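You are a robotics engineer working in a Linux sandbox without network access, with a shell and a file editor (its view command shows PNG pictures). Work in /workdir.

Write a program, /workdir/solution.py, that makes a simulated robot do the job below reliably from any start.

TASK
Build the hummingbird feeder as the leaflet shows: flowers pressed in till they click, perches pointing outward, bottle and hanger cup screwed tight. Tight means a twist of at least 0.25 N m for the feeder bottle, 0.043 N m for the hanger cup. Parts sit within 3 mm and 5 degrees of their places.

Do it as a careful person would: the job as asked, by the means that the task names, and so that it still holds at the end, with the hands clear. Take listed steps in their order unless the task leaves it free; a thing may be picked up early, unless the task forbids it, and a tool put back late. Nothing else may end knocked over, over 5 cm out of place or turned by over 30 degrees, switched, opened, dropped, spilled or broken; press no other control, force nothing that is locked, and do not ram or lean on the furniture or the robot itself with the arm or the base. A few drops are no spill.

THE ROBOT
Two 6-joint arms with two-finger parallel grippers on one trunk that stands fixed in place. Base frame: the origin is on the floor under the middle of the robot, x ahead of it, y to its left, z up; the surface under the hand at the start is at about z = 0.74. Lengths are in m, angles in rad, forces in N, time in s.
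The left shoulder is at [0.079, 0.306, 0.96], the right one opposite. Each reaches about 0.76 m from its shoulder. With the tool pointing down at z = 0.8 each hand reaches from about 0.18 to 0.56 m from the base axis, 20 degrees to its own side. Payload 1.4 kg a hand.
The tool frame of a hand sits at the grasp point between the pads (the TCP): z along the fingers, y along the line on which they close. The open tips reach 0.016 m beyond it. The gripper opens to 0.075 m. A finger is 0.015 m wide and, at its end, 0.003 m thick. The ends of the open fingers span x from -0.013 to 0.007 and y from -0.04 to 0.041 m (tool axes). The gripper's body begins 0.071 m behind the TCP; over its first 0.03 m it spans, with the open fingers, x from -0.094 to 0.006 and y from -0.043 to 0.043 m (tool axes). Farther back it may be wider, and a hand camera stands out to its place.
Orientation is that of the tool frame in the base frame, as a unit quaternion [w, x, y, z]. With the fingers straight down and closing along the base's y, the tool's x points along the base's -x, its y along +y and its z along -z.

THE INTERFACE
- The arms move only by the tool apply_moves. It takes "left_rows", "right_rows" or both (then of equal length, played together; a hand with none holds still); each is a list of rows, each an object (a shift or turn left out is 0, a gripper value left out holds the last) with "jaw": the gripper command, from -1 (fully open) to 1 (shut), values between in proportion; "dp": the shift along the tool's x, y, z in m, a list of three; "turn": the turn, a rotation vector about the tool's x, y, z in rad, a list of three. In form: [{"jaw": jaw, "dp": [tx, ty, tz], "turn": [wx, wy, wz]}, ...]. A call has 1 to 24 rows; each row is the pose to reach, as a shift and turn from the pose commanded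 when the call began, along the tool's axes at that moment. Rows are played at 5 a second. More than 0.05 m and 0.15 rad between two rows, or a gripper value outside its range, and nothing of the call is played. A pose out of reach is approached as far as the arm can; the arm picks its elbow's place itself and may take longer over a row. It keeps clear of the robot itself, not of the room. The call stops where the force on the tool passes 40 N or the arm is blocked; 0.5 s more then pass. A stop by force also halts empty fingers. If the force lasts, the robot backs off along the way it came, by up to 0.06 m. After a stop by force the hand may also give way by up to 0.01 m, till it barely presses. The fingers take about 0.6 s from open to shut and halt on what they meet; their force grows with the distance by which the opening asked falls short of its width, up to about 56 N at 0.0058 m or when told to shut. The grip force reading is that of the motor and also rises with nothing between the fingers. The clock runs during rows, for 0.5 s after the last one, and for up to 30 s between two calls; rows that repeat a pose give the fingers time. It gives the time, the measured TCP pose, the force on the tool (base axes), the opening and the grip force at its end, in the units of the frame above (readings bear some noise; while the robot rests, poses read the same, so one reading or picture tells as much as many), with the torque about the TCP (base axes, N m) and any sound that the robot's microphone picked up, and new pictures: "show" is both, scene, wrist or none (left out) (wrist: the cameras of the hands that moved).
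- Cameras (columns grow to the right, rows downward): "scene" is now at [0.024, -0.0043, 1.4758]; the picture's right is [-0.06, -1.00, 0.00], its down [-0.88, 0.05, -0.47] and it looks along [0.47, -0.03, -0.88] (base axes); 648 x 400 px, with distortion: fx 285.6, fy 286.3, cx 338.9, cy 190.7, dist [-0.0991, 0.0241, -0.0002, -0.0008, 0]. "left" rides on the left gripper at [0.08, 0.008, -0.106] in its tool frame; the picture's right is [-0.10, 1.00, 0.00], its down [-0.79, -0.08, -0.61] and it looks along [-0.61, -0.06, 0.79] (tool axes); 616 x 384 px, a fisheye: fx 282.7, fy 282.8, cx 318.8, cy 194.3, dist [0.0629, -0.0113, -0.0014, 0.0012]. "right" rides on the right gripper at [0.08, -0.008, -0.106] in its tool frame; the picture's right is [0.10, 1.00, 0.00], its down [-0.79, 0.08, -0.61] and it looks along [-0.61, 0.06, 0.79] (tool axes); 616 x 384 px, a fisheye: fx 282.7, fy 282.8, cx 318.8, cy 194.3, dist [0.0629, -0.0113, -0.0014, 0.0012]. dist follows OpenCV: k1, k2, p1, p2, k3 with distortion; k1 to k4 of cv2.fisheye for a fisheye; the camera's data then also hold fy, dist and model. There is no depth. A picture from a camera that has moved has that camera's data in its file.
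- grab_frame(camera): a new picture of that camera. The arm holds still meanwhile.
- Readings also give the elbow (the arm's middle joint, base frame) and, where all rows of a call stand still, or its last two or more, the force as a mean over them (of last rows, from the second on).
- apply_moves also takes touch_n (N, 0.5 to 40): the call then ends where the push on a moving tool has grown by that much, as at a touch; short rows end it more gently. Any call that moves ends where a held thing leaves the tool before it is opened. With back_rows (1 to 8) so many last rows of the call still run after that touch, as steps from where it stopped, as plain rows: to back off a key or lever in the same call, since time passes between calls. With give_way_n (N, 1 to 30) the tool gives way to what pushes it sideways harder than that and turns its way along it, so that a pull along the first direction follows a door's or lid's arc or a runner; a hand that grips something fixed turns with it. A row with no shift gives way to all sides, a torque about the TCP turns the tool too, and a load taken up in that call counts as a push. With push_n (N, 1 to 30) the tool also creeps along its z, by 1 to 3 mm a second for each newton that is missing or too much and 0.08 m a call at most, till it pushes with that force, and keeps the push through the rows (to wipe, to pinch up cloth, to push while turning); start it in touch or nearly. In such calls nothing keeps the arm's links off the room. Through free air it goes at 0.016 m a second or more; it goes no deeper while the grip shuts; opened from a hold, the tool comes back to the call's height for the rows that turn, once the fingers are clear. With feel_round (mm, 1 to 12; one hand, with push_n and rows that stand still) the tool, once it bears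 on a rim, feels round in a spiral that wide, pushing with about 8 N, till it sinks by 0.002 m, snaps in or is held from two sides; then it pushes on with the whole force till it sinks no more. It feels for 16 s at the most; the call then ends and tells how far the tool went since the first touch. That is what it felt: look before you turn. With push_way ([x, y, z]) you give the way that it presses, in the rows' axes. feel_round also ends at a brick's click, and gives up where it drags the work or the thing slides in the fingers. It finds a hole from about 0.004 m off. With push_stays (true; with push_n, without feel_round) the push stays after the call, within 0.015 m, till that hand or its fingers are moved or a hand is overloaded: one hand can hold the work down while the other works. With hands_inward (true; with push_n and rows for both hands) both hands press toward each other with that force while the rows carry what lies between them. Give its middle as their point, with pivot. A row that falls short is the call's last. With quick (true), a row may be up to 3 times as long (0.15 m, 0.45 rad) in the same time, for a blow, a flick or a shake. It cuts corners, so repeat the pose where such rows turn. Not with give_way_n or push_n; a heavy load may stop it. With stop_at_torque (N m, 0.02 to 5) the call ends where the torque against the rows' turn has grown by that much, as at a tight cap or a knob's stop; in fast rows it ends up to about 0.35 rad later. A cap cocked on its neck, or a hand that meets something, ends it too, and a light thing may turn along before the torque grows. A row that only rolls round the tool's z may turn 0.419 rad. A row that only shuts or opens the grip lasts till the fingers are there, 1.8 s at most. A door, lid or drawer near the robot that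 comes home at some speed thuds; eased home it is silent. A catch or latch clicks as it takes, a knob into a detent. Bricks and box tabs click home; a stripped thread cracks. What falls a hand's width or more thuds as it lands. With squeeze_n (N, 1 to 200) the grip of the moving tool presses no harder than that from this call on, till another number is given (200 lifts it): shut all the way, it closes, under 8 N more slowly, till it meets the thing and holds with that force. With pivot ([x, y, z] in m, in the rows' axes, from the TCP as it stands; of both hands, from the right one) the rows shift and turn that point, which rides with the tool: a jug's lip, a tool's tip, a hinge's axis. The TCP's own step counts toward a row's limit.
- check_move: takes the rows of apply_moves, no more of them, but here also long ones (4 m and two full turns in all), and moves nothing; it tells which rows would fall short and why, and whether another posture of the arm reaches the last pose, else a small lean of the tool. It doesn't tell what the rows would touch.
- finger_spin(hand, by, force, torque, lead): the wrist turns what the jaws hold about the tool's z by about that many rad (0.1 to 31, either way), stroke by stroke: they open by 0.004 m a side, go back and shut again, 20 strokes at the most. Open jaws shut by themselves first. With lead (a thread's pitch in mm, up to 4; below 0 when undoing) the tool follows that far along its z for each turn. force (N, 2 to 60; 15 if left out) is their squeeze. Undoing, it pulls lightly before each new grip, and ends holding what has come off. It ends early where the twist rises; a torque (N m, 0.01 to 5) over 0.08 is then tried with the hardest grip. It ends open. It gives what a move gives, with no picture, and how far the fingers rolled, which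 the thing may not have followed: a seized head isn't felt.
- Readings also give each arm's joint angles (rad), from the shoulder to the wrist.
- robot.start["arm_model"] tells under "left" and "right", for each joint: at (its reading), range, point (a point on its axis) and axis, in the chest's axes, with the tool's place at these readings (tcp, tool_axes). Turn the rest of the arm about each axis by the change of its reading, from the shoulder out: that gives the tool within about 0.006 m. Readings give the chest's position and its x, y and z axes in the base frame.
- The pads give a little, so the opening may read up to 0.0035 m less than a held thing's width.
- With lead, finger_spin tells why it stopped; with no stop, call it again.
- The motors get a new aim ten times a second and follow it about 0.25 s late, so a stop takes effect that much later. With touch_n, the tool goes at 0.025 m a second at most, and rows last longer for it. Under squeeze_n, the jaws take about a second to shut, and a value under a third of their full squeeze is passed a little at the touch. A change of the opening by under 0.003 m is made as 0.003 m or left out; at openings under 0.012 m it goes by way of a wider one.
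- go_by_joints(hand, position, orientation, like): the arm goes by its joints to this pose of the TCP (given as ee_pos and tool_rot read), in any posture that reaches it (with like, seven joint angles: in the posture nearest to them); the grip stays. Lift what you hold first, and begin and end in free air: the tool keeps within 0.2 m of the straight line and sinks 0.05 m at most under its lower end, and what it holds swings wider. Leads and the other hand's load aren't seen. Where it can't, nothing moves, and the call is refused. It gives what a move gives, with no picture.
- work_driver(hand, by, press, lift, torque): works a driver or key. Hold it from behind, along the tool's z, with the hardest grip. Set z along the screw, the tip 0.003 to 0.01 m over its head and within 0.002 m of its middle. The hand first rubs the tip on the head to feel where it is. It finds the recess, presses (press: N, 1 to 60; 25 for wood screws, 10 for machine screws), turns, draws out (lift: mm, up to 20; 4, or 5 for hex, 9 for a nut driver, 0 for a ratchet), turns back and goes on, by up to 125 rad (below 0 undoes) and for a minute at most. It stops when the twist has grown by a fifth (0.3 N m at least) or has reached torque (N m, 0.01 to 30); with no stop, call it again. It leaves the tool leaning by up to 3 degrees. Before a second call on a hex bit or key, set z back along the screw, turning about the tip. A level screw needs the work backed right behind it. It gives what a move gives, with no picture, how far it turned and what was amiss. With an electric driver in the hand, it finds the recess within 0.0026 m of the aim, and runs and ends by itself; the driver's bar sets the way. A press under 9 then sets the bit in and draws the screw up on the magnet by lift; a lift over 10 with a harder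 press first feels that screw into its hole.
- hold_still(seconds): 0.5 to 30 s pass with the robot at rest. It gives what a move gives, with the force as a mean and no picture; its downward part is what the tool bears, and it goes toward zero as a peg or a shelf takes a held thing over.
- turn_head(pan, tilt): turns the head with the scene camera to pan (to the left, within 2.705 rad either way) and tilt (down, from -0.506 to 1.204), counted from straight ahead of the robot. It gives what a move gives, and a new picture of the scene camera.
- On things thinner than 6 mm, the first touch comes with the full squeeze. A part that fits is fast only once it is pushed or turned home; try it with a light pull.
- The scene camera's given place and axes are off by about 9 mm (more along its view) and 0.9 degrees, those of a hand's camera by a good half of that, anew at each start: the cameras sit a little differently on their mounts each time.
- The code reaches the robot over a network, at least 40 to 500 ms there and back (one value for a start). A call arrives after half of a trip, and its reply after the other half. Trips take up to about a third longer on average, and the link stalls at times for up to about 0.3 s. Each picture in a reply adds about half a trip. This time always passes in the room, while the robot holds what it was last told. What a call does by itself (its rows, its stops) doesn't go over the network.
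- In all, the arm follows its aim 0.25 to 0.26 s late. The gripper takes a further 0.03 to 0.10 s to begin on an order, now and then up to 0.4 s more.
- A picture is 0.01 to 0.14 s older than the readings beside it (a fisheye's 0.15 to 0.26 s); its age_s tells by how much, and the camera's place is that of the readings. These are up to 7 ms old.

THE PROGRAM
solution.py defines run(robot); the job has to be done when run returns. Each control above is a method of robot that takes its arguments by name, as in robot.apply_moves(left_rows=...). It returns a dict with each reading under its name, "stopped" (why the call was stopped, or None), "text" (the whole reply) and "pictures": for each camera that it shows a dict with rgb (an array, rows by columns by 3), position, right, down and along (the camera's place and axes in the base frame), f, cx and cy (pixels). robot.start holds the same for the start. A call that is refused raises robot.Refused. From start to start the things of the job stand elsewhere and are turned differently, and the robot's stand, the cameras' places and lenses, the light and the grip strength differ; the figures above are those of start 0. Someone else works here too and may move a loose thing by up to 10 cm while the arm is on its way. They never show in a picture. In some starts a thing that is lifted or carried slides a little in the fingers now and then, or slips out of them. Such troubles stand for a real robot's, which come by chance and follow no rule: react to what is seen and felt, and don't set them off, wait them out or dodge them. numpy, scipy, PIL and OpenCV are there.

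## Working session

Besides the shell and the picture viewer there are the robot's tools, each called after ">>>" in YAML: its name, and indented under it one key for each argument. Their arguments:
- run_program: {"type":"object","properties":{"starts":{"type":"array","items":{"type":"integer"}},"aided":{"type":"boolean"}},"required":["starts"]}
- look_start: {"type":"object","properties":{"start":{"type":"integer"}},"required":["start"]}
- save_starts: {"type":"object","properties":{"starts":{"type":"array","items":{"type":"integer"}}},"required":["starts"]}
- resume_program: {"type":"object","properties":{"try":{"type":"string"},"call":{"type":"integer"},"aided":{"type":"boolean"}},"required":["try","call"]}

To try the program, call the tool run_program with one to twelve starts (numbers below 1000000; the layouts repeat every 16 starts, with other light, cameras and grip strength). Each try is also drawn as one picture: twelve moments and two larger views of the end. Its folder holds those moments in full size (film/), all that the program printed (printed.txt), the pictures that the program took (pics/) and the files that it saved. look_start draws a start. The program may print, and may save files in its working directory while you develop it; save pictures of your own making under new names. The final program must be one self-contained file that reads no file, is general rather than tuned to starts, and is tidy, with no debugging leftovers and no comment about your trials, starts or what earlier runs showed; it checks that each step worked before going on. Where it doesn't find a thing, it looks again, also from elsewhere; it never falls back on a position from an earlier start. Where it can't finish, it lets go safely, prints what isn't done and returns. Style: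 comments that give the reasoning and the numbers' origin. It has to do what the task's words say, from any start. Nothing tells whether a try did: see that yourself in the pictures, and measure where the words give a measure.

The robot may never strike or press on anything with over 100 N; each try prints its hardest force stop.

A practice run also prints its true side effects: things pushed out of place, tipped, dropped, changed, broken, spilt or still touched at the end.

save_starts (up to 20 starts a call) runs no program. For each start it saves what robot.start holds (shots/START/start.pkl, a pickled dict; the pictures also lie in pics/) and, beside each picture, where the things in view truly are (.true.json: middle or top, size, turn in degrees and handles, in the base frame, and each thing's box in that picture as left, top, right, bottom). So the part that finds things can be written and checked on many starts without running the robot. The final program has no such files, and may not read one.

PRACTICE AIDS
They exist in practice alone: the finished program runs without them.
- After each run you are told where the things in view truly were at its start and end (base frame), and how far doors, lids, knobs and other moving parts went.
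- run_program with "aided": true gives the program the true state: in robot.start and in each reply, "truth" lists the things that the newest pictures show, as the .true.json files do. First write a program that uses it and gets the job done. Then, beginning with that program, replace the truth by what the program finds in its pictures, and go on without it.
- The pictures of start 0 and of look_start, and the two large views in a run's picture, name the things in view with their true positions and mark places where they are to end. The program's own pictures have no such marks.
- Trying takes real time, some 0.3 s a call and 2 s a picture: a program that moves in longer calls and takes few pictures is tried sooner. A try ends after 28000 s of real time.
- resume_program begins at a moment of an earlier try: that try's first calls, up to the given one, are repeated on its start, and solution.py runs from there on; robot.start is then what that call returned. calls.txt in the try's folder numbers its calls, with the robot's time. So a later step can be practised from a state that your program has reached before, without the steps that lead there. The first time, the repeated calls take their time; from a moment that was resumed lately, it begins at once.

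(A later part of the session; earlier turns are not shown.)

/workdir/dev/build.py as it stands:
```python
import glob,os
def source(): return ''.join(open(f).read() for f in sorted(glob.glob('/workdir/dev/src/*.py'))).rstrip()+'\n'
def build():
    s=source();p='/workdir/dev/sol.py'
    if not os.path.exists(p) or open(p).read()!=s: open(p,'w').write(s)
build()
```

```bash
cd /workdir/dev/src; cat 60_scene.py 70_motion.py
```

```text
# ---------------------------------------------------------------- what is where

def support(count):
    """The share of an outline that was found; a few points alone prove little."""
    return count[0] / (count[1] + 4)


def evidence(covariance, normal, gradient):
    """The log likelihood, but for a constant, of a measurement under a prior."""
    blend = np.eye(6) + covariance @ normal
    return (gradient @ np.linalg.solve(blend, covariance @ gradient) - np.linalg.slogdet(blend)[1]) / 2


class Fit:
    """A shape, with all that is mounted on it, laid on its edges in a view."""

    def __init__(self, view, members, others, pose, prior, reaches):
        start = pose
        for reach in reaches:
            self.measured = [pose @ local for _, local in members]
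            own = [(shape, where) for (shape, _), where in zip(members, self.measured)]
            self.terms = [view.measure(shape, where, others + own, reach) for shape, where in own]
            normal, gradient, self.count = (sum(values) for values in zip(*self.terms))
            axes = adjoint(pose)
            self.normal, drift = axes.T @ normal @ axes, to_twist(inverse(start) @ pose)
            change = np.linalg.solve(np.eye(6) + prior @ self.normal, prior @ (axes.T @ gradient + self.normal @ drift))
            pose = pose @ from_twist(change - drift)
        self.pose, self.support = pose, support(self.count)


NARROW, WIDE = (5, 4, 3, 2, 2), (12, 10, 8, 6, 4, 3, 2, 2)  # how far (px) edges are sought, step by step


class Scene:
    """Both arms and all things in one estimate, and its update from pictures."""

    def __init__(self, robot):
        self.robot, self.belief = robot, Belief()
        self.left, self.right = self.arms = [Arm(robot, self.belief, side) for side in ("left", "right")]
        self.things = [Thing(self.belief, kind) for kind in [BASIN, COVER, BOTTLE, CUP] + [FLOWER, PERCH] * 3 + BOARDS]
        self.basin, self.cover, self.bottle, self.cup = self.things[:4]
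        picture = robot.turn_head(pan=0.0, tilt=1.0)["pictures"]["scene"]  # straight ahead shows the whole table
        self.head = Node(self.belief, None, camera_pose(picture), spread((5 * MM, 5 * MM, 9 * MM), 0.012))

    def other(self, arm):
        return self.right if arm is self.left else self.left

    def family(self, thing):
        return [thing] + [part for part in self.things if part.known and part.parent is thing]

    def members(self, thing):
        back = inverse(thing.pose())
        return [(part.shape, back @ part.pose()) for part in self.family(thing)]

    def bodies(self, without):
        return ([(thing.shape, thing.pose()) for thing in self.things if thing.known and thing not in without]
                + [(shape, arm.pose()) for arm in self.arms if arm.hand not in without
                   for shape in (fingers_shape(arm.width), HAND_BODY)])

    def known_points(self, without, spacing=3 * MM):
        clouds = [apply(thing.pose(), thing.shape.skin(spacing)[0]) for thing in self.things
                  if thing.known and thing not in without and thing.kind.colour != BOARD]
        return np.vstack(clouds + [np.zeros((0, 3))])

    def relative(self, node, other):
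        """How a node's pose as seen from another changes with the estimated quantities, in its own axes."""
        return adjoint(inverse(node.pose())) @ (node.jacobian() - other.jacobian())

    def doubt(self, node, other):
        rows = self.relative(node, other)
        return rows @ self.belief.covariance @ rows.T

    def linearised(self, view, nodes, fit):
        """A fit as normal equations for all estimated quantities."""
        normal, gradient = 0, 0
        for node, measured, (node_normal, node_gradient, _) in zip(nodes, fit.measured, fit.terms):
            own, rows = adjoint(measured), self.relative(node, view.camera)
            weight = own.T @ node_normal @ own
            miss = to_twist(inverse(measured) @ view.pose @ inverse(view.camera.pose()) @ node.pose())
            normal, gradient = normal + rows.T @ weight @ rows, gradient + rows.T @ (own.T @ node_gradient - weight @ miss)
        return normal, gradient

    def update(self, view, nodes, fit):
        for _ in range(3):
            covariance = self.belief.step(*self.linearised(view, nodes, fit))
        self.belief.accept(covariance)
        view.pose = view.camera.pose()

    def see_fingers(self, arm, view):
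        """The fingers' outline ties the camera to the hand.  Tells whether it was found."""
        fingers, prior = [(fingers_shape(arm.width), np.eye(4))], self.doubt(arm.hand, arm.camera)
        # The camera may be farther off its place than edges are sought, most of all along its view.
        starts = view.pose @ combos(shift([0, -0.006, 0.006]), shift(y=[0, -0.006, 0.006]), shift(z=[0, -0.012, 0.012]))
        fit = max((Fit(view, fingers, [], start @ inverse(view.pose) @ arm.pose(), prior, (8, 6, 4, 3, 2, 2)) for start in starts),
                  key=lambda fit: fit.support)
        if fit.support > 0.55:
            self.update(view, [arm.hand], fit)
        return fit.support > 0.55

    def rematch(self, view, thing, reach):
        """Poses near the believed one, shifted and turned on the table, that suit the colours in a view."""
        spacing = 0.7 * match_cell(thing.shape.radius)
        skins = [(apply(local, shape.skin(spacing)[0]), shape.skin(spacing)[1]) for shape, local in self.members(thing)]
        turns = turn(Z, np.arange(-55, 61, 5) * DEG) @ frame(thing.pose()[:3, :3])
        poses = match_poses([view], np.vstack([s[0] for s in skins]), np.concatenate([s[1] for s in skins]), turns,
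                            thing.middle(), reach, (0,) if thing.slack is SLACK_LEVEL else (0, 0.008), 2,
                            self.known_points(self.family(thing)))
        return poses

    def observe(self, view, thing, reach=0.13):
        """Update the estimate with a thing's outline in a view.  Tells whether it was found.

        If it is not where it should be, it is sought as far as it may have slid or, by reach, been moved.
        """
        view.pose = view.camera.pose()
        family, members, pose = self.family(thing), self.members(thing), thing.pose()
        others, tight, slack = self.bodies(family), self.doubt(thing, view.camera), np.diag(thing.slack ** 2)
        sure = 0.5 if thing.kind is BOTTLE else 0.62  # the bottle's outline is seen through its clear wall
        fit = Fit(view, members, others, pose, tight, NARROW)
        if fit.support < sure + 0.15 and reach:
            starts = [pose]
            if fit.support < sure and thing.parent is None:
                starts += self.rematch(view, thing, reach)
            elif fit.support < sure:
                starts += list(pose @ from_twist(1.5 * np.vstack([np.eye(6), -np.eye(6)])[[0, 1, 2, 3, 4, 6, 7, 8, 9, 10]] * thing.slack))
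            for start in starts:
                wide = Fit(view, members, others, start, tight + slack, WIDE)
                if wide.support > fit.support + 0.06:
                    fit = wide
                if fit.support > sure + 0.15:
                    break
        if fit.support < sure - 0.15:
            return False
        miss = fit.normal @ to_twist(inverse(pose) @ fit.pose)
        moved = evidence(tight + slack, fit.normal, miss) > evidence(tight, fit.normal, miss) + 3
        if moved and fit.support < sure - 0.05:
            return False
        if moved and thing.slack is SLACK_LEVEL:
            thing.stand(fit.pose, 0.02)
        elif moved:
            thing.put(thing.parent, fit.pose, thing.slack, thing.slack)
        self.update(view, family, fit)
        return True

    def identify(self, views, place, things):
        """Which of these unplaced things lies at a place, and how.  The arm is still at the last view."""
        tried = []
        for thing in {thing.kind: thing for thing in things}.values():
            kind = thing.kind
            points, colours = kind.shape.skin(0.7 * match_cell(kind.shape.radius))
            level = turn(Z, circle(round(kind.period / (3 * DEG)), kind.period)) if kind.level else None
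            for turns in (level, kind.tumbles):
                if turns is None or (kind.level and turns is not level and tried[-1][0] > 0.55):
                    continue
                flat = turns is level
                # Both views together tell most, but only where the arm's error is the same in both.
                poses = [pose for some, heights in ((views, (0, 0.005, 0.01)), (views[:1], (0,)), (views[1:], (0,)))
                         for pose in match_poses(some, points, colours, turns, place, 0.02 + 0.7 * kind.shape.radius,
                                                 (0,) if flat else heights, 2 if flat else 4, self.known_points(()))]
                fits = [self.judge(views, kind.shape, pose, flat) + (thing, flat) for pose in poses]
                tried.append(max(fits, key=lambda entry: entry[0]))
        score, pose, thing, flat = max(tried, key=lambda entry: entry[0])
        if score < (0.48 if thing.kind.colour == BOARD or thing.kind is BOTTLE else 0.6):
            return None
        if flat:
            thing.stand(pose, 3 * MM)
        else:
            thing.put(None, pose, spread(2 * MM, 0.06), SLACK_LOOSE)
        self.observe(views[-1], thing, 0)
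        return thing

    def judge(self, views, shape, pose, flat):
        """A guessed pose refined on the views in turn, each of which may be off by its own error; and its support."""
        members, others, counts = [(shape, np.eye(4))], self.bodies(()), []
        doubt = prior = np.diag((spread((0.01, 0.01, 2 * MM), (0.005, 0.005, 0.1)) if flat else spread(8 * MM, 0.25)) ** 2)
        for view, reaches in zip(views * 2, (WIDE, WIDE, WIDE[2:], WIDE[2:])):
            fit = Fit(view, members, others, pose, doubt, reaches)
            doubt = np.linalg.inv(np.linalg.inv(prior) + fit.normal) + np.diag(spread(2.5 * MM, 0.01) ** 2)
            pose, counts = fit.pose, counts + [fit.count]
            if len(counts) == 2 and max(map(support, counts)) < 0.3:
                break
        return support(sum(counts[-2:])), pose


# ---------------------------------------------------------------- paths

DECK = (0.145, 0.41, 0.925)  # the robot's own deck, from the head camera: front, half width, top
ROOM = 0.02  # clearance sought on free paths: the arm runs up to 0.01 m off its aim
WALL_YS = np.arange(-0.7, 0.6, 0.02)


class Motion(Scene):
    """Clearances, routes, and places to look from."""

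    def __init__(self, robot):
        super().__init__(robot)
        self.wall, self.edge = np.full(len(WALL_YS), 9.0), 0.0  # x of the leaflets' feet and the table's near edge
        self.wary = 0.045  # the arms' bulk keeps this much farther from the leaflets; less once they are calibrated
        self.chance = np.random.default_rng(0)

    def clearance(self, centres, radii, without=(), limit=ROOM):
        """The least gap from each set of spheres (..., n, 3) to the room and the things that nobody holds."""
        x, y, z = np.moveaxis(centres, -1, 0)
        lean = np.minimum(0.25 * (z - TABLE), 0.055) - self.wary * ramp(radii, 0.003, 0.01)
        wall = np.hypot(np.maximum(np.interp(y, WALL_YS, self.wall) + lean - x, 0), np.maximum(z - TABLE - 0.27, 0))
        deck = np.linalg.norm(np.maximum([x - DECK[0], abs(y) - DECK[1], z - DECK[2]], 0), axis=0)
        # Brushing the table does no harm, so it counts as 2 mm farther away.
        gap = np.minimum(np.minimum(z - TABLE + 2 * MM, np.minimum(wall, deck)) - radii, limit)
        radii = np.broadcast_to(radii, gap.shape)
        for thing in self.things:
            if thing.known and thing not in without and all(thing is not arm.held for arm in self.arms):
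                near = np.linalg.norm(centres - thing.middle(), axis=-1) < thing.shape.radius + radii + limit
                for some in (near & (radii < 0.008), near & (radii >= 0.008)):
                    if some.any():
                        reach = limit + radii[some].max() + thing.kind.glass
                        distance = thing.shape.distance(apply(inverse(thing.pose()), centres[some]), reach)
                        gap[some] = np.minimum(gap[some], distance - radii[some] - thing.kind.glass)
        return gap.min(-1)

    def spheres(self, arm, postures, opening=None):
        """Spheres round the arm and what it holds."""
        frames = arm.joints.frames(postures)
        centres, radii = arm_spheres(frames, arm.width if opening is None else opening)
        if arm.held:
            points = apply(arm.held.value, arm.held.shape.skin(8 * MM)[0])
            centres = np.concatenate([centres, apply(frames[..., 5, :, :], points)], -2)
            radii = np.r_[radii, np.full(len(points), 2 * MM + arm.held.kind.glass)]
        return centres, radii

    def room(self, arm, postures, elbow_room=0.0):
        """The arm's clearance in these postures; the other arm counts as nearer by elbow_room."""
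        centres, radii = self.spheres(arm, postures)
        other_centres, other_radii = self.spheres(self.other(arm), self.other(arm).q)
        apart = np.array([gaps(some, radii, other_centres, other_radii).min() for some in centres])
        return np.minimum(self.clearance(centres, radii), apart - elbow_room)

    def free(self, arm, corners, ends):
        """Whether a path keeps its distance; near its ends it only has to gain on their own clearance."""
        legs = [np.linspace(a, b, int(abs(b - a).max() / 0.045) + 2) for a, b in zip(corners, corners[1:])]
        postures = np.vstack(legs)
        places = arm.read_pose(postures)[:, :3, 3]
        needed = np.minimum(*(gap - 2 * MM + 0.15 * np.linalg.norm(places - places[k], axis=1) for k, gap in zip((0, -1), ends)))
        needed = np.minimum(needed, 0.9 * ROOM)
        return all((self.room(arm, postures[k::3]) >= needed[k::3]).all() for k in range(min(3, len(postures))))

    def route(self, arm, goal):
        """Corners of a free path to a posture, or None: straight, over the top, or by a random detour."""
        ends = self.room(arm, np.array([arm.q, goal]))
        poses = arm.joints.frames(np.array([arm.q, goal]))[:, 5]
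        raised = [[[]] + [[q] for q in arm.solve(moves @ pose) if leeway(q) > 0] for pose in poses
                  for moves in [shift([0, -0.03, -0.07], 0, [0.04, 0.08, 0.1])]]
        ways = sorted((a + b for a in raised[0] for b in raised[1]), key=len)
        for _ in range(40):
            detour = (arm.q + goal) / 2 + self.chance.normal([0, -0.25, 0, 0, 0, 0], 0.3)
            if leeway(detour) > 0:
                ways.append(raised[0][self.chance.integers(len(raised[0]))] + [detour] + raised[1][self.chance.integers(len(raised[1]))])
        return next((way + [goal] for way in ways if self.free(arm, [arm.q] + way + [goal], ends)), None)

    def go(self, arm, goal):
        corners = self.route(arm, goal)
        if corners is None:
            raise Failed(f"the {arm.side} arm finds no free way")
        arm.travel(corners)

    def park(self, *arms):
        """To the side, out of the other arm's way and the head camera's sight."""
        for arm in arms:
            goal = arm.solve((shift(0.24, -0.47 * arm.sign, 0.96) @ turn(Z, -0.5 * arm.sign) @ DOWN)[None])[0]
            if abs(goal - arm.q).max() > 0.1:
                self.go(arm, goal)

    def look(self, arm, point, unlike=(), distance=0.16, height=0.03, without=()):
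        """Take the arm's camera near a point, from a direction unlike the given ones; gives the view.

        height: the hand stays that far above the table, for things not yet known.
        """
        turns = combos(turn(Z, circle(12)), turn(Y, np.array([10, -15, -35]) * DEG), turn(X, np.array([-25, 0, 25]) * DEG), DOWN)
        # Above the picture's middle, so that the fingers stay short of the point and do not hide it.
        aims = [np.array([0, -np.sin(up), np.cos(up)]) * distance * k for up in (0.15, 0.32, 0.48) for k in (1, 1.15, 1.35, 1.6)]
        poses = shift(*point) @ combos(turns, shift(*-apply(arm.camera.value, np.array(aims)).T))
        postures = arm.solve(poses)
        eyes = (poses @ arm.camera.value)[:, :3, 3]
        ways = unit(point - eyes)
        cost = (np.linalg.norm(point - eyes, axis=1) / 0.04 + 0.6 * np.linalg.norm(postures - arm.q, axis=1)
                + 4 * ramp(ways[:, 2], -0.5, -0.2) + sum(4 * ramp(ways @ way, 0.5, 1.0) for way in unlike))
        good = np.flatnonzero((leeway(postures) > 0.1) & (poses[:, 2, 3] > TABLE + height + 0.02))
        other = self.spheres(self.other(arm), self.other(arm).q)
        for some in np.array_split(good[np.argsort(cost[good])], len(good) // 20 + 1):
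            sight = point - ways[some, None] * np.arange(0.03, 0.13, 0.008)[:, None]
            seen = np.minimum(self.clearance(sight, 0.0, without), gaps(sight, 0.0, *other).min(-1)) > 6 * MM
            for k in some[seen]:
                corners = self.room(arm, postures[k][None], 0.025)[0] > 0.8 * ROOM and self.route(arm, postures[k])
                if corners:
                    arm.travel(corners)
                    return arm.view()
        raise Failed(f"the {arm.side} arm finds no place to look from")
```

```bash
cd /workdir/dev/src; cat 75_finder.py 80_plans.py; cat ../wrap.py
```

```text
# ---------------------------------------------------------------- finding the things

class Finder(Motion):
    """Calibration, and the search for things: coarsely from the head, then closely from the hands."""

    def overview(self):
        self.park(*self.arms)
        picture = self.robot.grab_frame(camera="scene")["pictures"]["scene"]
        return View(picture, self.head, colour_cast(picture["rgb"]))

    def overviews(self):
        """Ever more views of the table, for as long as something is missing."""
        yield self.overview()
        for y in (-0.1, -0.3, -0.5, 0.1, 0.3):
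            for x in (self.edge + 0.06, self.edge + 0.22):
                point = np.array([x, y, TABLE])
                try:
                    yield self.look(self.nearer(point), point, distance=0.27, height=0.09)
                except Failed:
                    pass

    def nearer(self, point):
        """The arm on that side; the other one makes room."""
        arm = self.left if point[1] > 0 else self.right
        if np.linalg.norm(self.other(arm).pose()[:2, 3] - point[:2]) < 0.4:
            self.park(self.other(arm))
        return arm

    def map_table(self, view):
        """Where the leaflets stand (they are far less red than wood), and where the table begins."""
        xs = np.arange(0.14, 0.95, 0.004)
        a, b = chroma(view.from_above(xs, WALL_YS, TABLE))
        paper = np.cumsum((a - view.cast[0] < 0.1) & (a - view.cast[0] > -0.2) & (xs[:, None] > 0.4), 0)
        span = 20
        step = paper[2 * span:] - 2 * paper[span:-span] + paper[:-2 * span]
        step[np.cumsum(np.cumsum(step > 0.6 * span, 0) > 0, 0) > span] = 0  # the nearest step counts
        feet = np.where(step.max(0) > 0.6 * span, xs[span:-span][step.argmax(0)], 9.0)
        self.wall = ndimage.minimum_filter1d(ndimage.median_filter(feet, 3), 3)
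        wood = (b - view.cast[1] > 0.3)[:, abs(WALL_YS) < 0.3].mean(1)
        self.edge = xs[np.cumsum(wood - 0.5)[xs < 0.5].argmin()]

    def calibrate(self):
        """Both hands look at the basin from many sides, which shows the errors of their joints and cameras."""
        for view in self.overviews():
            if view.camera is self.head:
                self.map_table(view)
                overview = view
            self.basin.stand(shift(0.45), 0.2)
            if self.observe(view, self.basin, 0.3):
                break
        else:
            raise Failed("the basin is nowhere to be seen")
        for arm in self.arms:
            ways, found, fingers = [], 0, 0
            self.park(self.other(arm))
            while found < 5 or fingers < 3:
                if len(ways) == 12:
                    raise Failed(f"the {arm.side} camera does not make out the basin and its own fingers")
                arm.jaw = 0.02 if fingers == 1 else FULL_OPENING
                view = self.look(arm, self.basin.middle(), ways, 0.2, 0.09 if found < 2 else 0.07)
                ways.append(unit(self.basin.middle() - view.pose[:3, 3]))
                if fingers < 3:
                    fingers += self.see_fingers(arm, view)
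                found += self.observe(view, self.basin)
        overview.pose = self.head.pose()
        self.map_table(overview)
        self.wary = 0.008

    def patches(self, view, kind):
        """Places where a view shows a kind's colour that no known thing explains, strongest first."""
        xs, ys = np.arange(self.edge - 0.05, 0.8, 3 * MM), np.arange(-0.68, 0.5, 3 * MM)
        board = kind.colour == BOARD
        plane = TABLE + (0.008 if board else min(kind.shape.radius / 2, 0.02))
        like = likeness(kind.colour, view.from_above(xs, ys, plane), view.cast)
        if board:
            like = like - ndimage.gaussian_filter(like, 25)
        like = like * (xs[:, None] < np.interp(ys, WALL_YS, self.wall) - 0.008)
        for thing in self.things:
            if thing.known and (thing.kind.colour != BOARD or board):
                covered = stamp(view.onto_plane(apply(thing.pose(), thing.shape.skin(3 * MM)[0]), plane), xs, ys)
                like = like * (1 - cv2.dilate(covered, np.ones((5, 5), np.uint8)))
        blur = min(kind.shape.radius / 2, 0.025) / (3 * MM)
        like = ndimage.gaussian_filter(like, blur)
        i, j = np.nonzero((like == ndimage.maximum_filter(like, int(3 * blur))) & (like > 0.07))
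        return np.c_[xs[i], ys[j], np.full(len(i), plane)][np.argsort(-like[i, j])]

    def inspect(self, place, things):
        """Close views of a place, and which of the things they show."""
        arm, kind = self.nearer(place), things[0].kind
        views, ways = [], []
        for _ in range(3):
            views.append(self.look(arm, place, ways, 0.27 if kind.colour == BOARD else 0.17, 0.07))
            ways.append(unit(place - views[-1].pose[:3, 3]))
            self.recheck(views[-1], place)
            if len(views) == 1 and kind.colour != BOARD:
                near = [spot for spot in self.patches(views[0], kind) if np.linalg.norm(spot - place) < 0.05]
                if not near:
                    return
                place = min(near, key=lambda spot: np.linalg.norm(spot - place))
            if len(views) > 1 and self.identify(views[-2:], place, things):
                return

    def recheck(self, view, place):
        """Known things next to a place steady the camera's pose."""
        for thing in self.things:
            if thing.known and thing.parent is None and thing.kind.colour != BOARD:
                if np.linalg.norm(thing.middle() - place) < 0.1 + thing.shape.radius:
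                    self.observe(view, thing, 0)

    def centred(self, view, place, kind):
        """A board's patch may lie anywhere along it; this gives its middle."""
        if kind.colour != BOARD:
            return place
        points, colours = kind.shape.skin(0.7 * match_cell(kind.shape.radius))
        pose = match_poses([view], points, colours, turn(Z, circle(30, np.pi)), place, 0.08, (0,), 1, self.known_points(()))[0]
        return np.r_[pose[:2, 3], place[2]]

    def forget_moved(self, view):
        """Loose parts whose colour is gone from their place in the head camera's view count as unknown."""
        if not self.observe(view, self.basin):
            self.basin.stand(self.basin.pose(), 0.03)
        for thing in self.things[1:]:
            if thing.known and thing.parent is None and thing.kind.colour != BOARD:
                points = apply(inverse(view.pose) @ thing.pose(), thing.shape.skin(3 * MM)[0])
                in_sight = apply(view.pose, 0.7 * points)[:, 0].min() > DECK[0]
                if in_sight and likeness(thing.kind.colour, view.sample(view.project(points)[None]), view.cast).mean() < 0.12:
                    thing.known = False

    def search(self, things):
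        """Check the head camera's view for changes, and find those of the things whose place is not known."""
        for view in self.overviews():
            if view.camera is self.head:
                self.forget_moved(view)
            for colour in (RED, COPPER, YELLOW, GREEN, BOARD):
                tried = []
                while len(tried) < 6:
                    missing = [thing for thing in things if not thing.known and thing.kind.colour == colour]
                    places = [place for place in (self.patches(view, missing[0].kind) if missing else ())
                              if all(np.linalg.norm(place - old) > 0.6 * missing[0].shape.radius for old in tried)]
                    if not places:
                        break
                    tried.append(places[0])
                    try:
                        self.inspect(self.centred(view, places[0], missing[0].kind), missing)
                    except Failed:
                        pass
            if all(thing.known or thing.kind.colour == BOARD for thing in things):
                return


# ---------------------------------------------------------------- choosing grips

BACK = 0.035  # the fingers come to a grip, and leave it, straight along themselves from this far
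LIFT = 0.03
LEAST = 1.2 * MM  # the tightest clearance that is planned for fingers
HANDOVER = 2.5  # its cost, against those of tight or awkward grips
# The giver's hand poses that are tried for a hand-over: in front of the robot, a little above the table.
MEETINGS = combos(shift([0.33, 0.41]), shift(y=[-0.1, 0, 0.1]), shift(z=TABLE + np.array([0.09, 0.15])), all_turns(70, 10))


def awkwardness(postures, clearance):
    """A cost for tight spots and for postures near the arm's limits; infinite where it does not go at all."""
    free = leeway(postures).min(-1)
    return np.where((free > 0.06) & (clearance > LEAST), 2 * ramp(free, 0.35, 0.06) + 3 * ramp(clearance, 6 * MM, LEAST), np.inf)


def along(poses, distances):
    return poses[..., None, :, :] @ shift(z=-np.asarray(distances))


class Planner(Finder):
    """Which hand takes a part, and how, so that it can be mounted; by way of the other hand if need be."""

    def hand_clearance(self, arm, postures, openings, without):
        """The least clearance over each row of postures (n, m, 6), with each row's opening."""
        least = np.full(len(postures), -1.0)
        for opening in np.unique(openings):
            rows = np.flatnonzero((openings == opening) & (leeway(postures).min(-1) > 0.06))
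            for some in np.array_split(rows, len(rows) // 100 + 1):
                centres, radii = arm_spheres(arm.joints.frames(postures[some]), opening)
                least[some] = self.clearance(centres, radii, without, 6 * MM).min(-1)
        return least

    def picks(self, arm, thing):
        """For each of a thing's grips: what it costs to take it so where it lies, and how far to open."""
        grips = thing.kind.grips
        poses = thing.pose() @ grips.poses
        postures = arm.solve(np.concatenate([along(poses, [0, 0.012, BACK]), (shift(z=LIFT) @ poses)[:, None]], 1))
        openings = np.minimum(grips.widths + [[16 * MM], [9 * MM]], FULL_OPENING)
        costs = np.array([awkwardness(postures, self.hand_clearance(arm, postures, some, self.family(thing)))
                          + ramp(grips.gaps[k], 4 * MM, 0) + 0.6 * k for k, some in enumerate(openings)])
        choice = costs.argmin(0), np.arange(len(poses))
        return costs[choice] + 1.5 * (1 + poses[:, 2, 2]) + 0.8 * (grips.widths < 6 * MM), openings[choice]

    def puts(self, arm, thing, grips, widths, seats):
        """For each grip: what it costs to mount the thing with it, and the best of the seats (basin's frame)."""
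        poses = (self.basin.pose() @ seats)[None] @ grips[:, None]
        flat = poses.reshape(-1, 4, 4)
        postures = arm.solve(np.concatenate([along(flat, [0, 0.015, BACK]), (shift(z=LIFT) @ flat)[:, None]], 1))
        openings = np.repeat(widths, len(seats)) + 7 * MM
        costs = awkwardness(postures, self.hand_clearance(arm, postures, openings, [thing])) + 5 * (1 + flat[:, 2, 2])
        costs = costs.reshape(len(grips), len(seats))
        return costs.min(1), seats[costs.argmin(1)]

    def meetings(self, giver):
        postures = giver.solve(MEETINGS)
        good = leeway(postures) > 0.2
        centres, radii = arm_spheres(giver.joints.frames(postures[good]), 0.04)
        good[good] = self.clearance(centres, radii) > 0.9 * ROOM
        return MEETINGS[good], postures[good]

    def meeting(self, giver, thing, grip, other_grip, choices):
        """The cost of a hand-over between two grips, and the giver's posture for it."""
        taker, (poses, postures) = self.other(giver), choices
        parts = poses @ inverse(grip)
        takes = taker.solve(along(parts @ other_grip, [0, BACK]))
        backs = giver.solve(poses @ shift(z=-BACK))
        # Low, and not over the basin, in case the part should drop.
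        costs = (awkwardness(np.concatenate([takes, postures[:, None], backs[:, None]], 1), ROOM) + (parts[:, 2, 3] - TABLE) / 0.12
                 + ramp(np.linalg.norm(parts[:, :2, 3] - self.basin.pose()[:2, 3], axis=1), 0.14, 0.08)
                 + 2 * ramp(parts[:, 0, 3] - self.edge, 0.08, 0))
        for k in np.argsort(costs)[:12]:
            if np.isinf(costs[k]):
                break
            centres, radii = arm_spheres(taker.joints.frames(takes[k]), FULL_OPENING)
            own_centres, own_radii = arm_spheres(giver.joints.frames(postures[k]), 0.04)
            links = len(LINK_SPHERES)
            apart = min(gaps(centres[:, -links:], radii[-links:], own_centres, own_radii).min(),
                        gaps(centres, radii, own_centres[-links:], own_radii[-links:]).min())
            points = apply(parts[k], thing.shape.skin(8 * MM)[0])
            if min(apart, self.clearance(centres, radii, [thing]).min(), self.clearance(points, 0.005, [thing])) > 0.9 * ROOM:
                return costs[k], postures[k]
        return np.inf, None

    @staticmethod
    def share(grip, width, other_grips, other_widths):
        """The gap between two hands on one part, as the second comes open and the first leaves open."""
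        out = []
        for other, other_width in zip(inverse(grip) @ other_grips, other_widths):
            least = -1.0
            if other[2, 2] < 0.55:  # nearer to parallel than this, the grippers' bodies always meet
                least = 1.0
                for first, second, pose in ((width, other_width + 11 * MM, other), (other_width, width + 8 * MM, inverse(other))):
                    still, moving = hand_spheres(first), hand_spheres(second)
                    if least > 0:
                        least = min(least, gaps(apply(along(pose, [0, 0.01, 0.022]), moving[:, :3]), moving[:, 3], still[:, :3], still[:, 3]).min())
            out.append(least)
        return np.array(out)

    def onward(self, giver, thing, grip, width, goals, depth):
        """The cheapest way on from a grip by hand-overs: its cost, the taker's grip and the giver's posture.

        goals: for each arm, what it costs to mount the thing with each grip.
        """
        taker, grips = self.other(giver), thing.kind.grips
        costs = goals[taker].copy() if depth == 1 else np.zeros(len(grips.poses))
        usable = np.flatnonzero(np.isfinite(costs))
        between = self.share(grip, width, grips.poses[usable], grips.widths[usable])
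        costs[usable] += np.where(between > 1.5 * MM, 3 * ramp(between, 7 * MM, 1.5 * MM), np.inf)
        best = np.inf, None, None
        for k in np.argsort(costs)[:8 if depth == 1 else 25]:
            if costs[k] + HANDOVER * depth >= best[0]:
                break
            cost, posture = self.meeting(giver, thing, grip, grips.poses[k], self.choices[giver])
            if depth > 1 and np.isfinite(cost):
                cost += self.onward(taker, thing, grips.poses[k], grips.widths[k], goals, depth - 1)[0]
            best = min(best, (costs[k] + cost + HANDOVER, k, posture), key=lambda way: way[0])
        return best

    def goals(self, thing, seats, arms):
        """What it costs each arm to mount a thing with each of its grips."""
        grips, costs = thing.kind.grips, {}
        self.choices = {arm: self.meetings(arm) for arm in self.arms}
        for arm in self.arms:
            costs[arm] = np.full(len(grips.poses), np.inf)
            if arm in arms:
                costs[arm][grips.mounts] = self.puts(arm, thing, grips.poses[grips.mounts], grips.widths[grips.mounts], seats)[0]
        return costs

    def plan(self, things, goals):
        """The best of the things to take next: (cost, thing, arm, grip's index, opening)."""
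        picks = []
        for thing in things:
            for arm in self.arms:
                costs, openings = self.picks(arm, thing)
                costs = costs + thing.trouble(arm)
                picks += [(costs[k], thing, arm, k, openings[k]) for k in np.flatnonzero(np.isfinite(costs))]
        picks.sort(key=lambda pick: pick[0])
        best = min([(cost + goals[arm][k], thing, arm, k, opening) for cost, thing, arm, k, opening in picks] + [(np.inf,)],
                   key=lambda way: way[0])
        for depth, count in ((1, 60), (2, 6)):
            floor = HANDOVER * depth + min(costs.min() for costs in goals.values())
            for cost, thing, arm, k, opening in picks[:count]:
                if cost + floor + 1 < best[0] and (depth == 1 or np.isinf(best[0])):
                    grips = thing.kind.grips
                    cost += self.onward(arm, thing, grips.poses[k], grips.widths[k], goals, depth)[0]
                    best = min(best, (cost, thing, arm, k, opening), key=lambda way: way[0])
        return best


"""dev wrapper: logging, overlays, checkpoints"""
import sys,os,time,pickle,traceback,importlib
sys.path.insert(0,'/workdir/dev')
import build, numpy as np, cv2
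import sol
from sol import *
np.set_printoptions(precision=3,suppress=True,linewidth=200)
LOG=open('log.txt','a')
def log(*a): print(*a,file=LOG,flush=True)
class Proxy:
    def __init__(s,r): s.r=r;s.n=0;s.start=r.start;s.Refused=r.Refused;s.last=r.start;s.t=0
    def __getattr__(s,k):
        f=getattr(s.r,k)
        def g(**kw):
            s.n+=1
            try: r=f(**kw)
            except s.r.Refused as e:
                log(f'[{s.n}] REFUSED',k,e);raise
            if 'time_s' in r: s.t=r['time_s'];s.last=r
            extra=[l for l in r.get('text','').split('\n') if l and not l.startswith(('time_s','left_','right_','chest','head pan','left joints','right joints'))]
            if k!='grab_frame' and (extra or r.get('stopped')): log(f'[{s.n}] {k}:',' | '.join(extra)[:600])
            return r
        return g
P=None;JOB=None
def overlay(view,bodies_own,others,z=None,size=330):
    U=[view.project(view.outline(sh,p,others+bodies_own)[0]) for sh,p in bodies_own]
    U=np.vstack(U)
    if len(U)<3: U=np.array([[0,0],[600,380.]])
    c=(U.min(0)+U.max(0))/2;h=max(np.ptp(U,axis=0).max()/2+14,25);z=size/2/h
    M=np.array([[z,0,size/2-z*c[0]],[0,z,size/2-z*c[1]]])
    im=cv2.warpAffine(np.clip(view.image*1.25,0,255).astype(np.uint8)[:,:,::-1],M,(size,size),flags=cv2.INTER_CUBIC)
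    for p in (U@M[:,:2].T+M[:,2]).round().astype(int): cv2.circle(im,tuple(p.tolist()),0,(255,255,0),2 if z>2.5 else 1)
    return im
def save(name,im,text=''):
    os.makedirs('ov',exist_ok=True);cv2.putText(im,f'{name} {text}',(3,12),0,.42,(255,255,255),1);cv2.imwrite(f'ov/{name}.jpg',im)
def nm(t): return t.kind.name.split()[-1 if t.kind is CUP else 0]+(str(JOB.things.index(t)) if t.kind in(FLOWER,PERCH) else 'B' if t.kind.colour==BOARD else '')
def ps(M): return '(%.1f %.1f %.1f | yaw %.1f tilt %.1f)'%(*(M[:3,3]*1e3-[0,0,740]),np.degrees(np.arctan2(M[1,0],M[0,0])),np.degrees(np.arccos(np.clip(M[2,2],-1,1))))
def tw(t): return '[%.1f %.1f %.1f mm %.1f %.1f %.1f deg]'%(*(t[:3]*1e3),*np.degrees(t[3:]))
FITS=[]
_fi=Fit.__init__
def fi(s,*a): _fi(s,*a);FITS.append(s)
Fit.__init__=fi
def cam(view): return 'S' if view.camera is JOB.head else 'L' if view.camera is JOB.left.camera else 'R'
_ob=Scene.observe
def ob(s,view,thing,reach=0.13):
    FITS.clear();before=inverse(view.camera.pose())@thing.pose();v0=thing.value;t=time.time()
    ok=_ob(s,view,thing,reach)
    after=inverse(view.camera.pose())@thing.pose();d=to_twist(inverse(before)@after)
    sup=' '.join('%.2f'%f.support for f in FITS)
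    log(f'[{P.n}] obs {cam(view)} {nm(thing)} {"ok" if ok else "NO"} sup {sup} n {FITS[0].count[1]:.0f} rel {tw(d)} own {np.linalg.norm(v0[:3,3]-thing.value[:3,3])*1e3:.1f} {time.time()-t:.1f}s')
    if reach or not ok:
        fam=s.family(thing);save(f'{P.n:04d}{cam(view)}_{nm(thing)}',overlay(view,[(m.shape,m.pose()) for m in fam],s.bodies(fam)),('ok ' if ok else 'NO ')+'%.2f'%max(f.support for f in FITS))
    return ok
Scene.observe=ob
_sf=Scene.see_fingers
def sf(s,arm,view):
    FITS.clear();b=arm.camera.value;ok=_sf(s,arm,view)
    log(f'[{P.n}] fingers {cam(view)} sup {max(f.support for f in FITS):.2f} cam {tw(to_twist(inverse(b)@arm.camera.value))}')
    save(f'{P.n:04d}{cam(view)}_fingers',overlay(view,[(fingers_shape(arm.width),arm.pose())],[]));return ok
Scene.see_fingers=sf
J=[]
_ju=Scene.judge
def ju(s,*a):
    r=_ju(s,*a);J.append(r[0]);return r
Scene.judge=ju
_id=Scene.identify
def idn(s,views,place,things):
    J.clear();t=time.time();th=_id(s,views,place,things)
    log(f'[{P.n}] IDENT at {place[:2]} ->',nm(th)+ps(th.pose()) if th else None,np.round(sorted(J)[::-1][:6],2),f'{time.time()-t:.1f}s')
    for k,v in enumerate(views):
        if th: save(f'{P.n:04d}id{k}_{nm(th)}',overlay(v,[(th.shape,th.pose())],s.bodies([th])),'%.2f'%max(J))
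        else: save(f'{P.n:04d}id{k}_none',overlay(v,[(things[0].shape,shift(*place))],[]),'%.2f'%max(J))
    return th
Scene.identify=idn
REC=open('rec.pkl','ab')
_up=Scene.update
def up(s,view,nodes,fit):
    if view.camera is not s.head:
        arm=s.left if view.camera is s.left.camera else s.right;own=adjoint(fit.measured[0]);H=own.T@fit.terms[0][0]@own
        pickle.dump(dict(n=P.n,side=arm.side,q=arm.q,aim=arm.aim,play=arm.joints.play,width=arm.width,thing=nm(nodes[0]) if isinstance(nodes[0],Thing) else 'fingers',
            rel=inverse(view.pose)@fit.pose,H=H,sup=fit.support,world=fit.pose,mount=arm.camera.value,parent=nodes[0].parent is not None),REC);REC.flush()
    _up(s,view,nodes,fit)
Scene.update=up
_F=Failed.__init__
def finit(s,*a):
    _F(s,*a);log(f'[{P.n if P else 0}] FAILED',*a)
Failed.__init__=finit
class Pk(pickle.Pickler):
    def persistent_id(s,o):
        if isinstance(o,Proxy): return 'robot'
        return IDS.get(id(o))
class Un(pickle.Unpickler):
    def persistent_load(s,k): return P if k=='robot' else OBJ[k]
OBJ={k:v for k,v in vars(sol).items() if isinstance(v,Kind) or k.startswith('SLACK')}
OBJ.update({f'B{i}':b for i,b in enumerate(BOARDS)});OBJ.update({k+'.shape':v.shape for k,v in list(OBJ.items()) if isinstance(v,Kind)})
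IDS={id(v):k for k,v in OBJ.items()}
def checkpoint(tag):
    os.makedirs('ck',exist_ok=True);Pk(open(f'ck/{P.n}.pkl','wb')).dump(JOB.__dict__);log(f'[{P.n}] CHECKPOINT {tag} t={P.t:.0f} cpu={time.process_time():.0f}')
def restore(path,cls):
    global JOB
    JOB=cls.__new__(cls);JOB.__dict__.update(Un(open(path,'rb')).load());return JOB
def begin(robot,cls,resume=None):
    global P,JOB
    P=Proxy(robot)
    if resume:
        P.n=int(os.path.basename(resume)[:-4]);return restore(resume,cls)
    JOB=cls(P);return JOB
def state():
    for t in JOB.things:
        if t.known: log('  ',nm(t),ps(t.pose()),'mid',t.middle())
        else: log('  ',nm(t),'unknown')
```

```bash
cd /workdir; cat dev/t4.py; cat dev/t2.py; cat dev/mock.py; cat dev/ed.py dev/ov.py; ls runs; ls start0/pics shots/0 shots/0/pics
```

```text
from wrap import *
import wrap,glob
for run in sys.argv[1:]:
    f=max(glob.glob(f'/workdir/runs/{run}/ck/*.pkl'),key=lambda f:int(f.split('/')[-1][:-4]))
    job=restore(f,Planner);job.wary=.008
    for t in job.things: t.failed=[]
    def show(things,seats,arms):
        t=time.time();goals=job.goals(things[0],seats,arms);t1=time.time()-t
        b=job.plan(things,goals)
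        if np.isinf(b[0]): print(run,things[0].kind.name,'NO PLAN',[np.isfinite(g).sum() for g in goals.values()],[np.isfinite(job.picks(a,th)[0]).sum() for a in job.arms for th in things]);return things[0],seats[0]
        c,th,arm,k,op=b;g=th.kind.grips;H=th.pose()@g.poses[k];txt=f'{run} {nm(th)} cost {c:.1f} {arm.side} w{g.widths[k]*1e3:.0f} open {op*1e3:.0f} tilt {np.degrees(np.arccos(-H[2,2])):.0f}'
        for d in (1,2):
            o=job.onward(arm,th,g.poses[k],g.widths[k],goals,d)
            if min(o[0],goals[arm][k])<99: break
        while o[0]<goals[arm][k]:
            arm=job.other(arm);k=o[1];txt+=f' -> {arm.side} w{g.widths[k]*1e3:.0f} ({o[0]:.1f})';o=job.onward(arm,th,g.poses[k],g.widths[k],goals,1)
        c,seat=job.puts(arm,th,g.poses[k][None],g.widths[k][None],seats)
        print(txt,f'put {c[0]:.1f} tilt {np.degrees(np.arccos(-g.poses[k][2,2])):.0f}  {t1:.1f}+{time.time()-t-t1:.1f}s')
        return th,seat[0]
    def put(th,seat): th.put(job.basin,job.basin.pose()@seat,spread(.0005,.01),SLACK_MOUNTED)
    put(*show([job.cover],shift(z=.026)@turn(Z,THIRDS),job.arms))
    for kind,r,z,n in((FLOWER,.04,.0165,12),(PERCH,.065,.0034,1)):
        free=list(THIRDS)
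        while free:
            th,seat=show([t for t in job.things if t.kind is kind and t.parent is None],combos(turn(Z,free),shift(r,0,z),turn(Z,circle(n))),job.arms);put(th,seat)
            free.remove(min(free,key=lambda a:-np.cos(a-np.arctan2(seat[1,3],seat[0,3]))))
    job.basin.stand(shift(min(.42,job.wall[40]-.13),.1)@turn(Z,1),.001)
    put(*show([job.bottle],shift(z=.02)@turn(Z,circle(2)),[job.left]))
    put(*show([job.cup],shift(z=.156)@turn(Z,circle(12)),[job.left]))
from wrap import *
import wrap,mock
B=[(BASIN.shape,shift(.45,-.05,.74)),(COVER.shape,shift(.35,.2,.74)),(BOTTLE.shape,shift(.3,-.2,.768)@turn(Y,np.pi/2)),(CUP.shape,shift(.35,-.35,.763)@turn(Y,np.pi/2))]
B+=[(FLOWER.shape,shift(x,y,.74)) for x,y in((.5,.1),(.5,.2),(.45,.3))]+[(PERCH.shape,shift(x,y,.742)@turn(Z,x*20)@turn(Y,.6)) for x,y in((.5,-.3),(.4,-.45),(.5,-.5))]+[(BOARDS[1].shape,shift(.58,.2,.74)@turn(Z,1.5))]
job=begin(mock.Mock(5,B),Finder);job.calibrate();checkpoint('cal');job.search(job.things);checkpoint('s');state()
"""kinematic mock robot with flat-shaded rendering of my own shapes (catches python errors only)"""
import pickle,numpy as np,cv2,copy
import build
from sol import *
COL={NOTHING:(30,30,30),RED:(170,35,30),YELLOW:(200,165,35),GREEN:(50,90,52),COPPER:(150,72,28),CLEAR:(170,142,135),BOARD:(140,114,82),DARK:(35,35,35)}
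class Mock:
    class Refused(Exception): pass
    def __init__(s,start=5,bodies=None):
        s.start=pickle.load(open(f'/workdir/shots/{start}/start.pkl','rb'));s.bodies=bodies or []
        s.q={k:np.delete(np.array(s.start[k+'_joint angles']),2) for k in('left','right')};s.w={k:.075 for k in s.q};s.t=0
        s.mount={k:inverse(s.pose(k))@camera_pose(s.start['pictures'][k]) for k in s.q}
        s.scene=pickle.load(open('/workdir/runs/009_start16/data.pkl','rb'))['pics'][-1]['pic'];s.floor={k:0 for k in s.q}
    def sg(s,k): return 1 if k=='right' else -1
    def pose(s,k): return shift(0.06,-0.3*s.sg(k),0.92)@link_frames(s.sg(k),s.q[k])[5]
    def reply(s):
        r=dict(stopped=None,text='',pictures={},time_s=s.t)
        for k in s.q:
            M=s.pose(k);r.update({k+'_ee_pos':M[:3,3],k+'_tool_rot':np.roll(Rotation.from_matrix(M[:3,:3]).as_quat(),1),k+'_joint angles':np.insert(s.q[k],2,0),k+'_width':s.w[k],k+'_force':np.zeros(3),k+'_moment':np.zeros(3),k+'_finger_force':0})
        return r
    def apply_moves(s,left_rows=None,right_rows=None,**kw):
        for k,rows in(('left',left_rows),('right',right_rows)):
            if rows:
                assert len(rows)<=24
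                Ms=[np.eye(4)]+[from_twist(np.r_[r['dp'],r['turn']]) for r in rows]
                for a,b in zip(Ms,Ms[1:]):
                    d=to_twist(inverse(a)@b);assert np.linalg.norm(d[:3])<=.05 and np.linalg.norm(d[3:])<=.15,d
                q=joints_for(s.sg(k),inverse(shift(0.06,-0.3*s.sg(k),0.92))@s.pose(k)@Ms[-1]);assert np.isfinite(q).all()
                s.q[k]=q;s.w[k]=max((1-rows[-1]['jaw'])/2*.075,s.floor[k]);s.t+=len(rows)*.2+.5
        return s.reply()
    def render(s,pic,M,side=None):
        pic=dict(pic,position=M[:3,3],right=M[:3,0],down=M[:3,1],along=M[:3,2])
        v=View(pic,Node(Belief(),None,M,np.zeros(6)),np.zeros(2));im=np.zeros_like(pic['rgb']);im[:]=(150,110,71)
        T=[];C=[]
        for sh,P in s.bodies+([(fingers_shape(s.w[side]),s.pose(side))] if side else []):
            V=apply(inverse(M)@P,sh.vertices);N=sh.normals@(inverse(M)@P)[:3,:3].T;t=V[sh.faces];f=((N*t[:,0]).sum(1)<0)&(t[:,:,2]>.02).all(1)
            T.append(t[f]);C.append(np.array([COL[c] for c in sh.colours[f]]).reshape(-1,3)*(0.75+0.25*abs(N[f,2:])))
        T=np.vstack(T);C=np.vstack(C);U=(v.project(T)*16).round().astype(np.int32)
        for i in np.argsort(-np.linalg.norm(T.mean(1),axis=1)): cv2.fillConvexPoly(im,U[i],C[i].tolist(),cv2.LINE_8,4)
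        pic['rgb']=im;return pic
    def grab_frame(s,camera): return s.turn_head(0,0) if camera=='scene' else dict(pictures={camera:s.render(s.start['pictures'][camera],s.pose(camera)@s.mount[camera],camera)})
    def turn_head(s,pan,tilt): return dict(s.reply(),pictures={'scene':s.render(s.scene,camera_pose(s.scene))})
def sub(p,a,b):
    p=p if '/' in p else '/workdir/dev/'+p if p.endswith('.py') else __import__('glob').glob(f'/workdir/dev/src/{p}*')[0]
    s=open(p).read();assert s.count(a)==1,(p,s.count(a),a);open(p,'w').write(s.replace(a,b))
def between(p,a,b,new):
    p=p if '/' in p else __import__('glob').glob(f'/workdir/dev/src/{p}*')[0]
    s=open(p).read();i=s.index(a);j=s.index(b,i+1) if b else len(s);open(p,'w').write(s[:i]+new+s[j:])
import sys,glob,cv2,numpy as np
def tile(ims,cols,out):
    h=max(i.shape[0] for i in ims);w=max(i.shape[1] for i in ims)
    ims=[cv2.copyMakeBorder(i,0,h-i.shape[0],0,w-i.shape[1],0) for i in ims]
    while len(ims)%cols: ims.append(np.zeros_like(ims[0]))
    cv2.imwrite(out,np.vstack([np.hstack(ims[i:i+cols]) for i in range(0,len(ims),cols)]))
run=glob.glob('/workdir/runs/'+sys.argv[1].replace(':','_start')+('' if ':' in sys.argv[1] else '_*'))[0];ims=[]
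for pat in sys.argv[2:]:
    if pat[0]=='p':
        calls=[int(l.split()[0]) for l in open(run+'/calls.txt') if 'grab_frame' in l or 'turn_head' in l]
        fs=sorted((f for f in glob.glob(f'{run}/pics/*.png') if '/000_' not in f),key=lambda f:int(f.split('/')[-1].split('_')[0]));calls=calls[-len(fs):]
        for f in [f for c,f in zip(calls,fs) if c>=int(pat[1:])][:1]:
            im=cv2.imread(f);cv2.putText(im,f.split('/')[-1],(3,12),0,.45,(255,255,255),1);ims.append(im)
    elif '-' in pat:
        a,b=map(int,pat.split('-'));ims+=[cv2.imread(f) for f in sorted(glob.glob(f'{run}/ov/*')) if a<=int(f.split('/')[-1][:4])<=b]
    else: ims+=[cv2.imread(f) for f in sorted(glob.glob(f'{run}/ov/*{pat}*'))]
print(len(ims));tile(ims,min(len(ims),4 if ims[0].shape[1]<400 else 2),'/workdir/tmp/a.png')
002_start8
003_start7
004_start7
005_start21
005_start5
006_start5
007_start5
008_start5
009_start16
009_start17
009_start18
009_start19
009_start20
009_start22
009_start24
009_start25
010_start5
011_start5
012_start5
012_start7
013_start12
013_start8
shots/0:
pics
start.pkl

shots/0/pics:
000_left.json
000_left.png
000_left.true.json
000_right.json
000_right.png
000_right.true.json
000_scene.json
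000_scene.png
000_scene.true.json

start0/pics:
000_left.json
000_left.png
000_right.json
000_right.png
000_scene.json
000_scene.png
```

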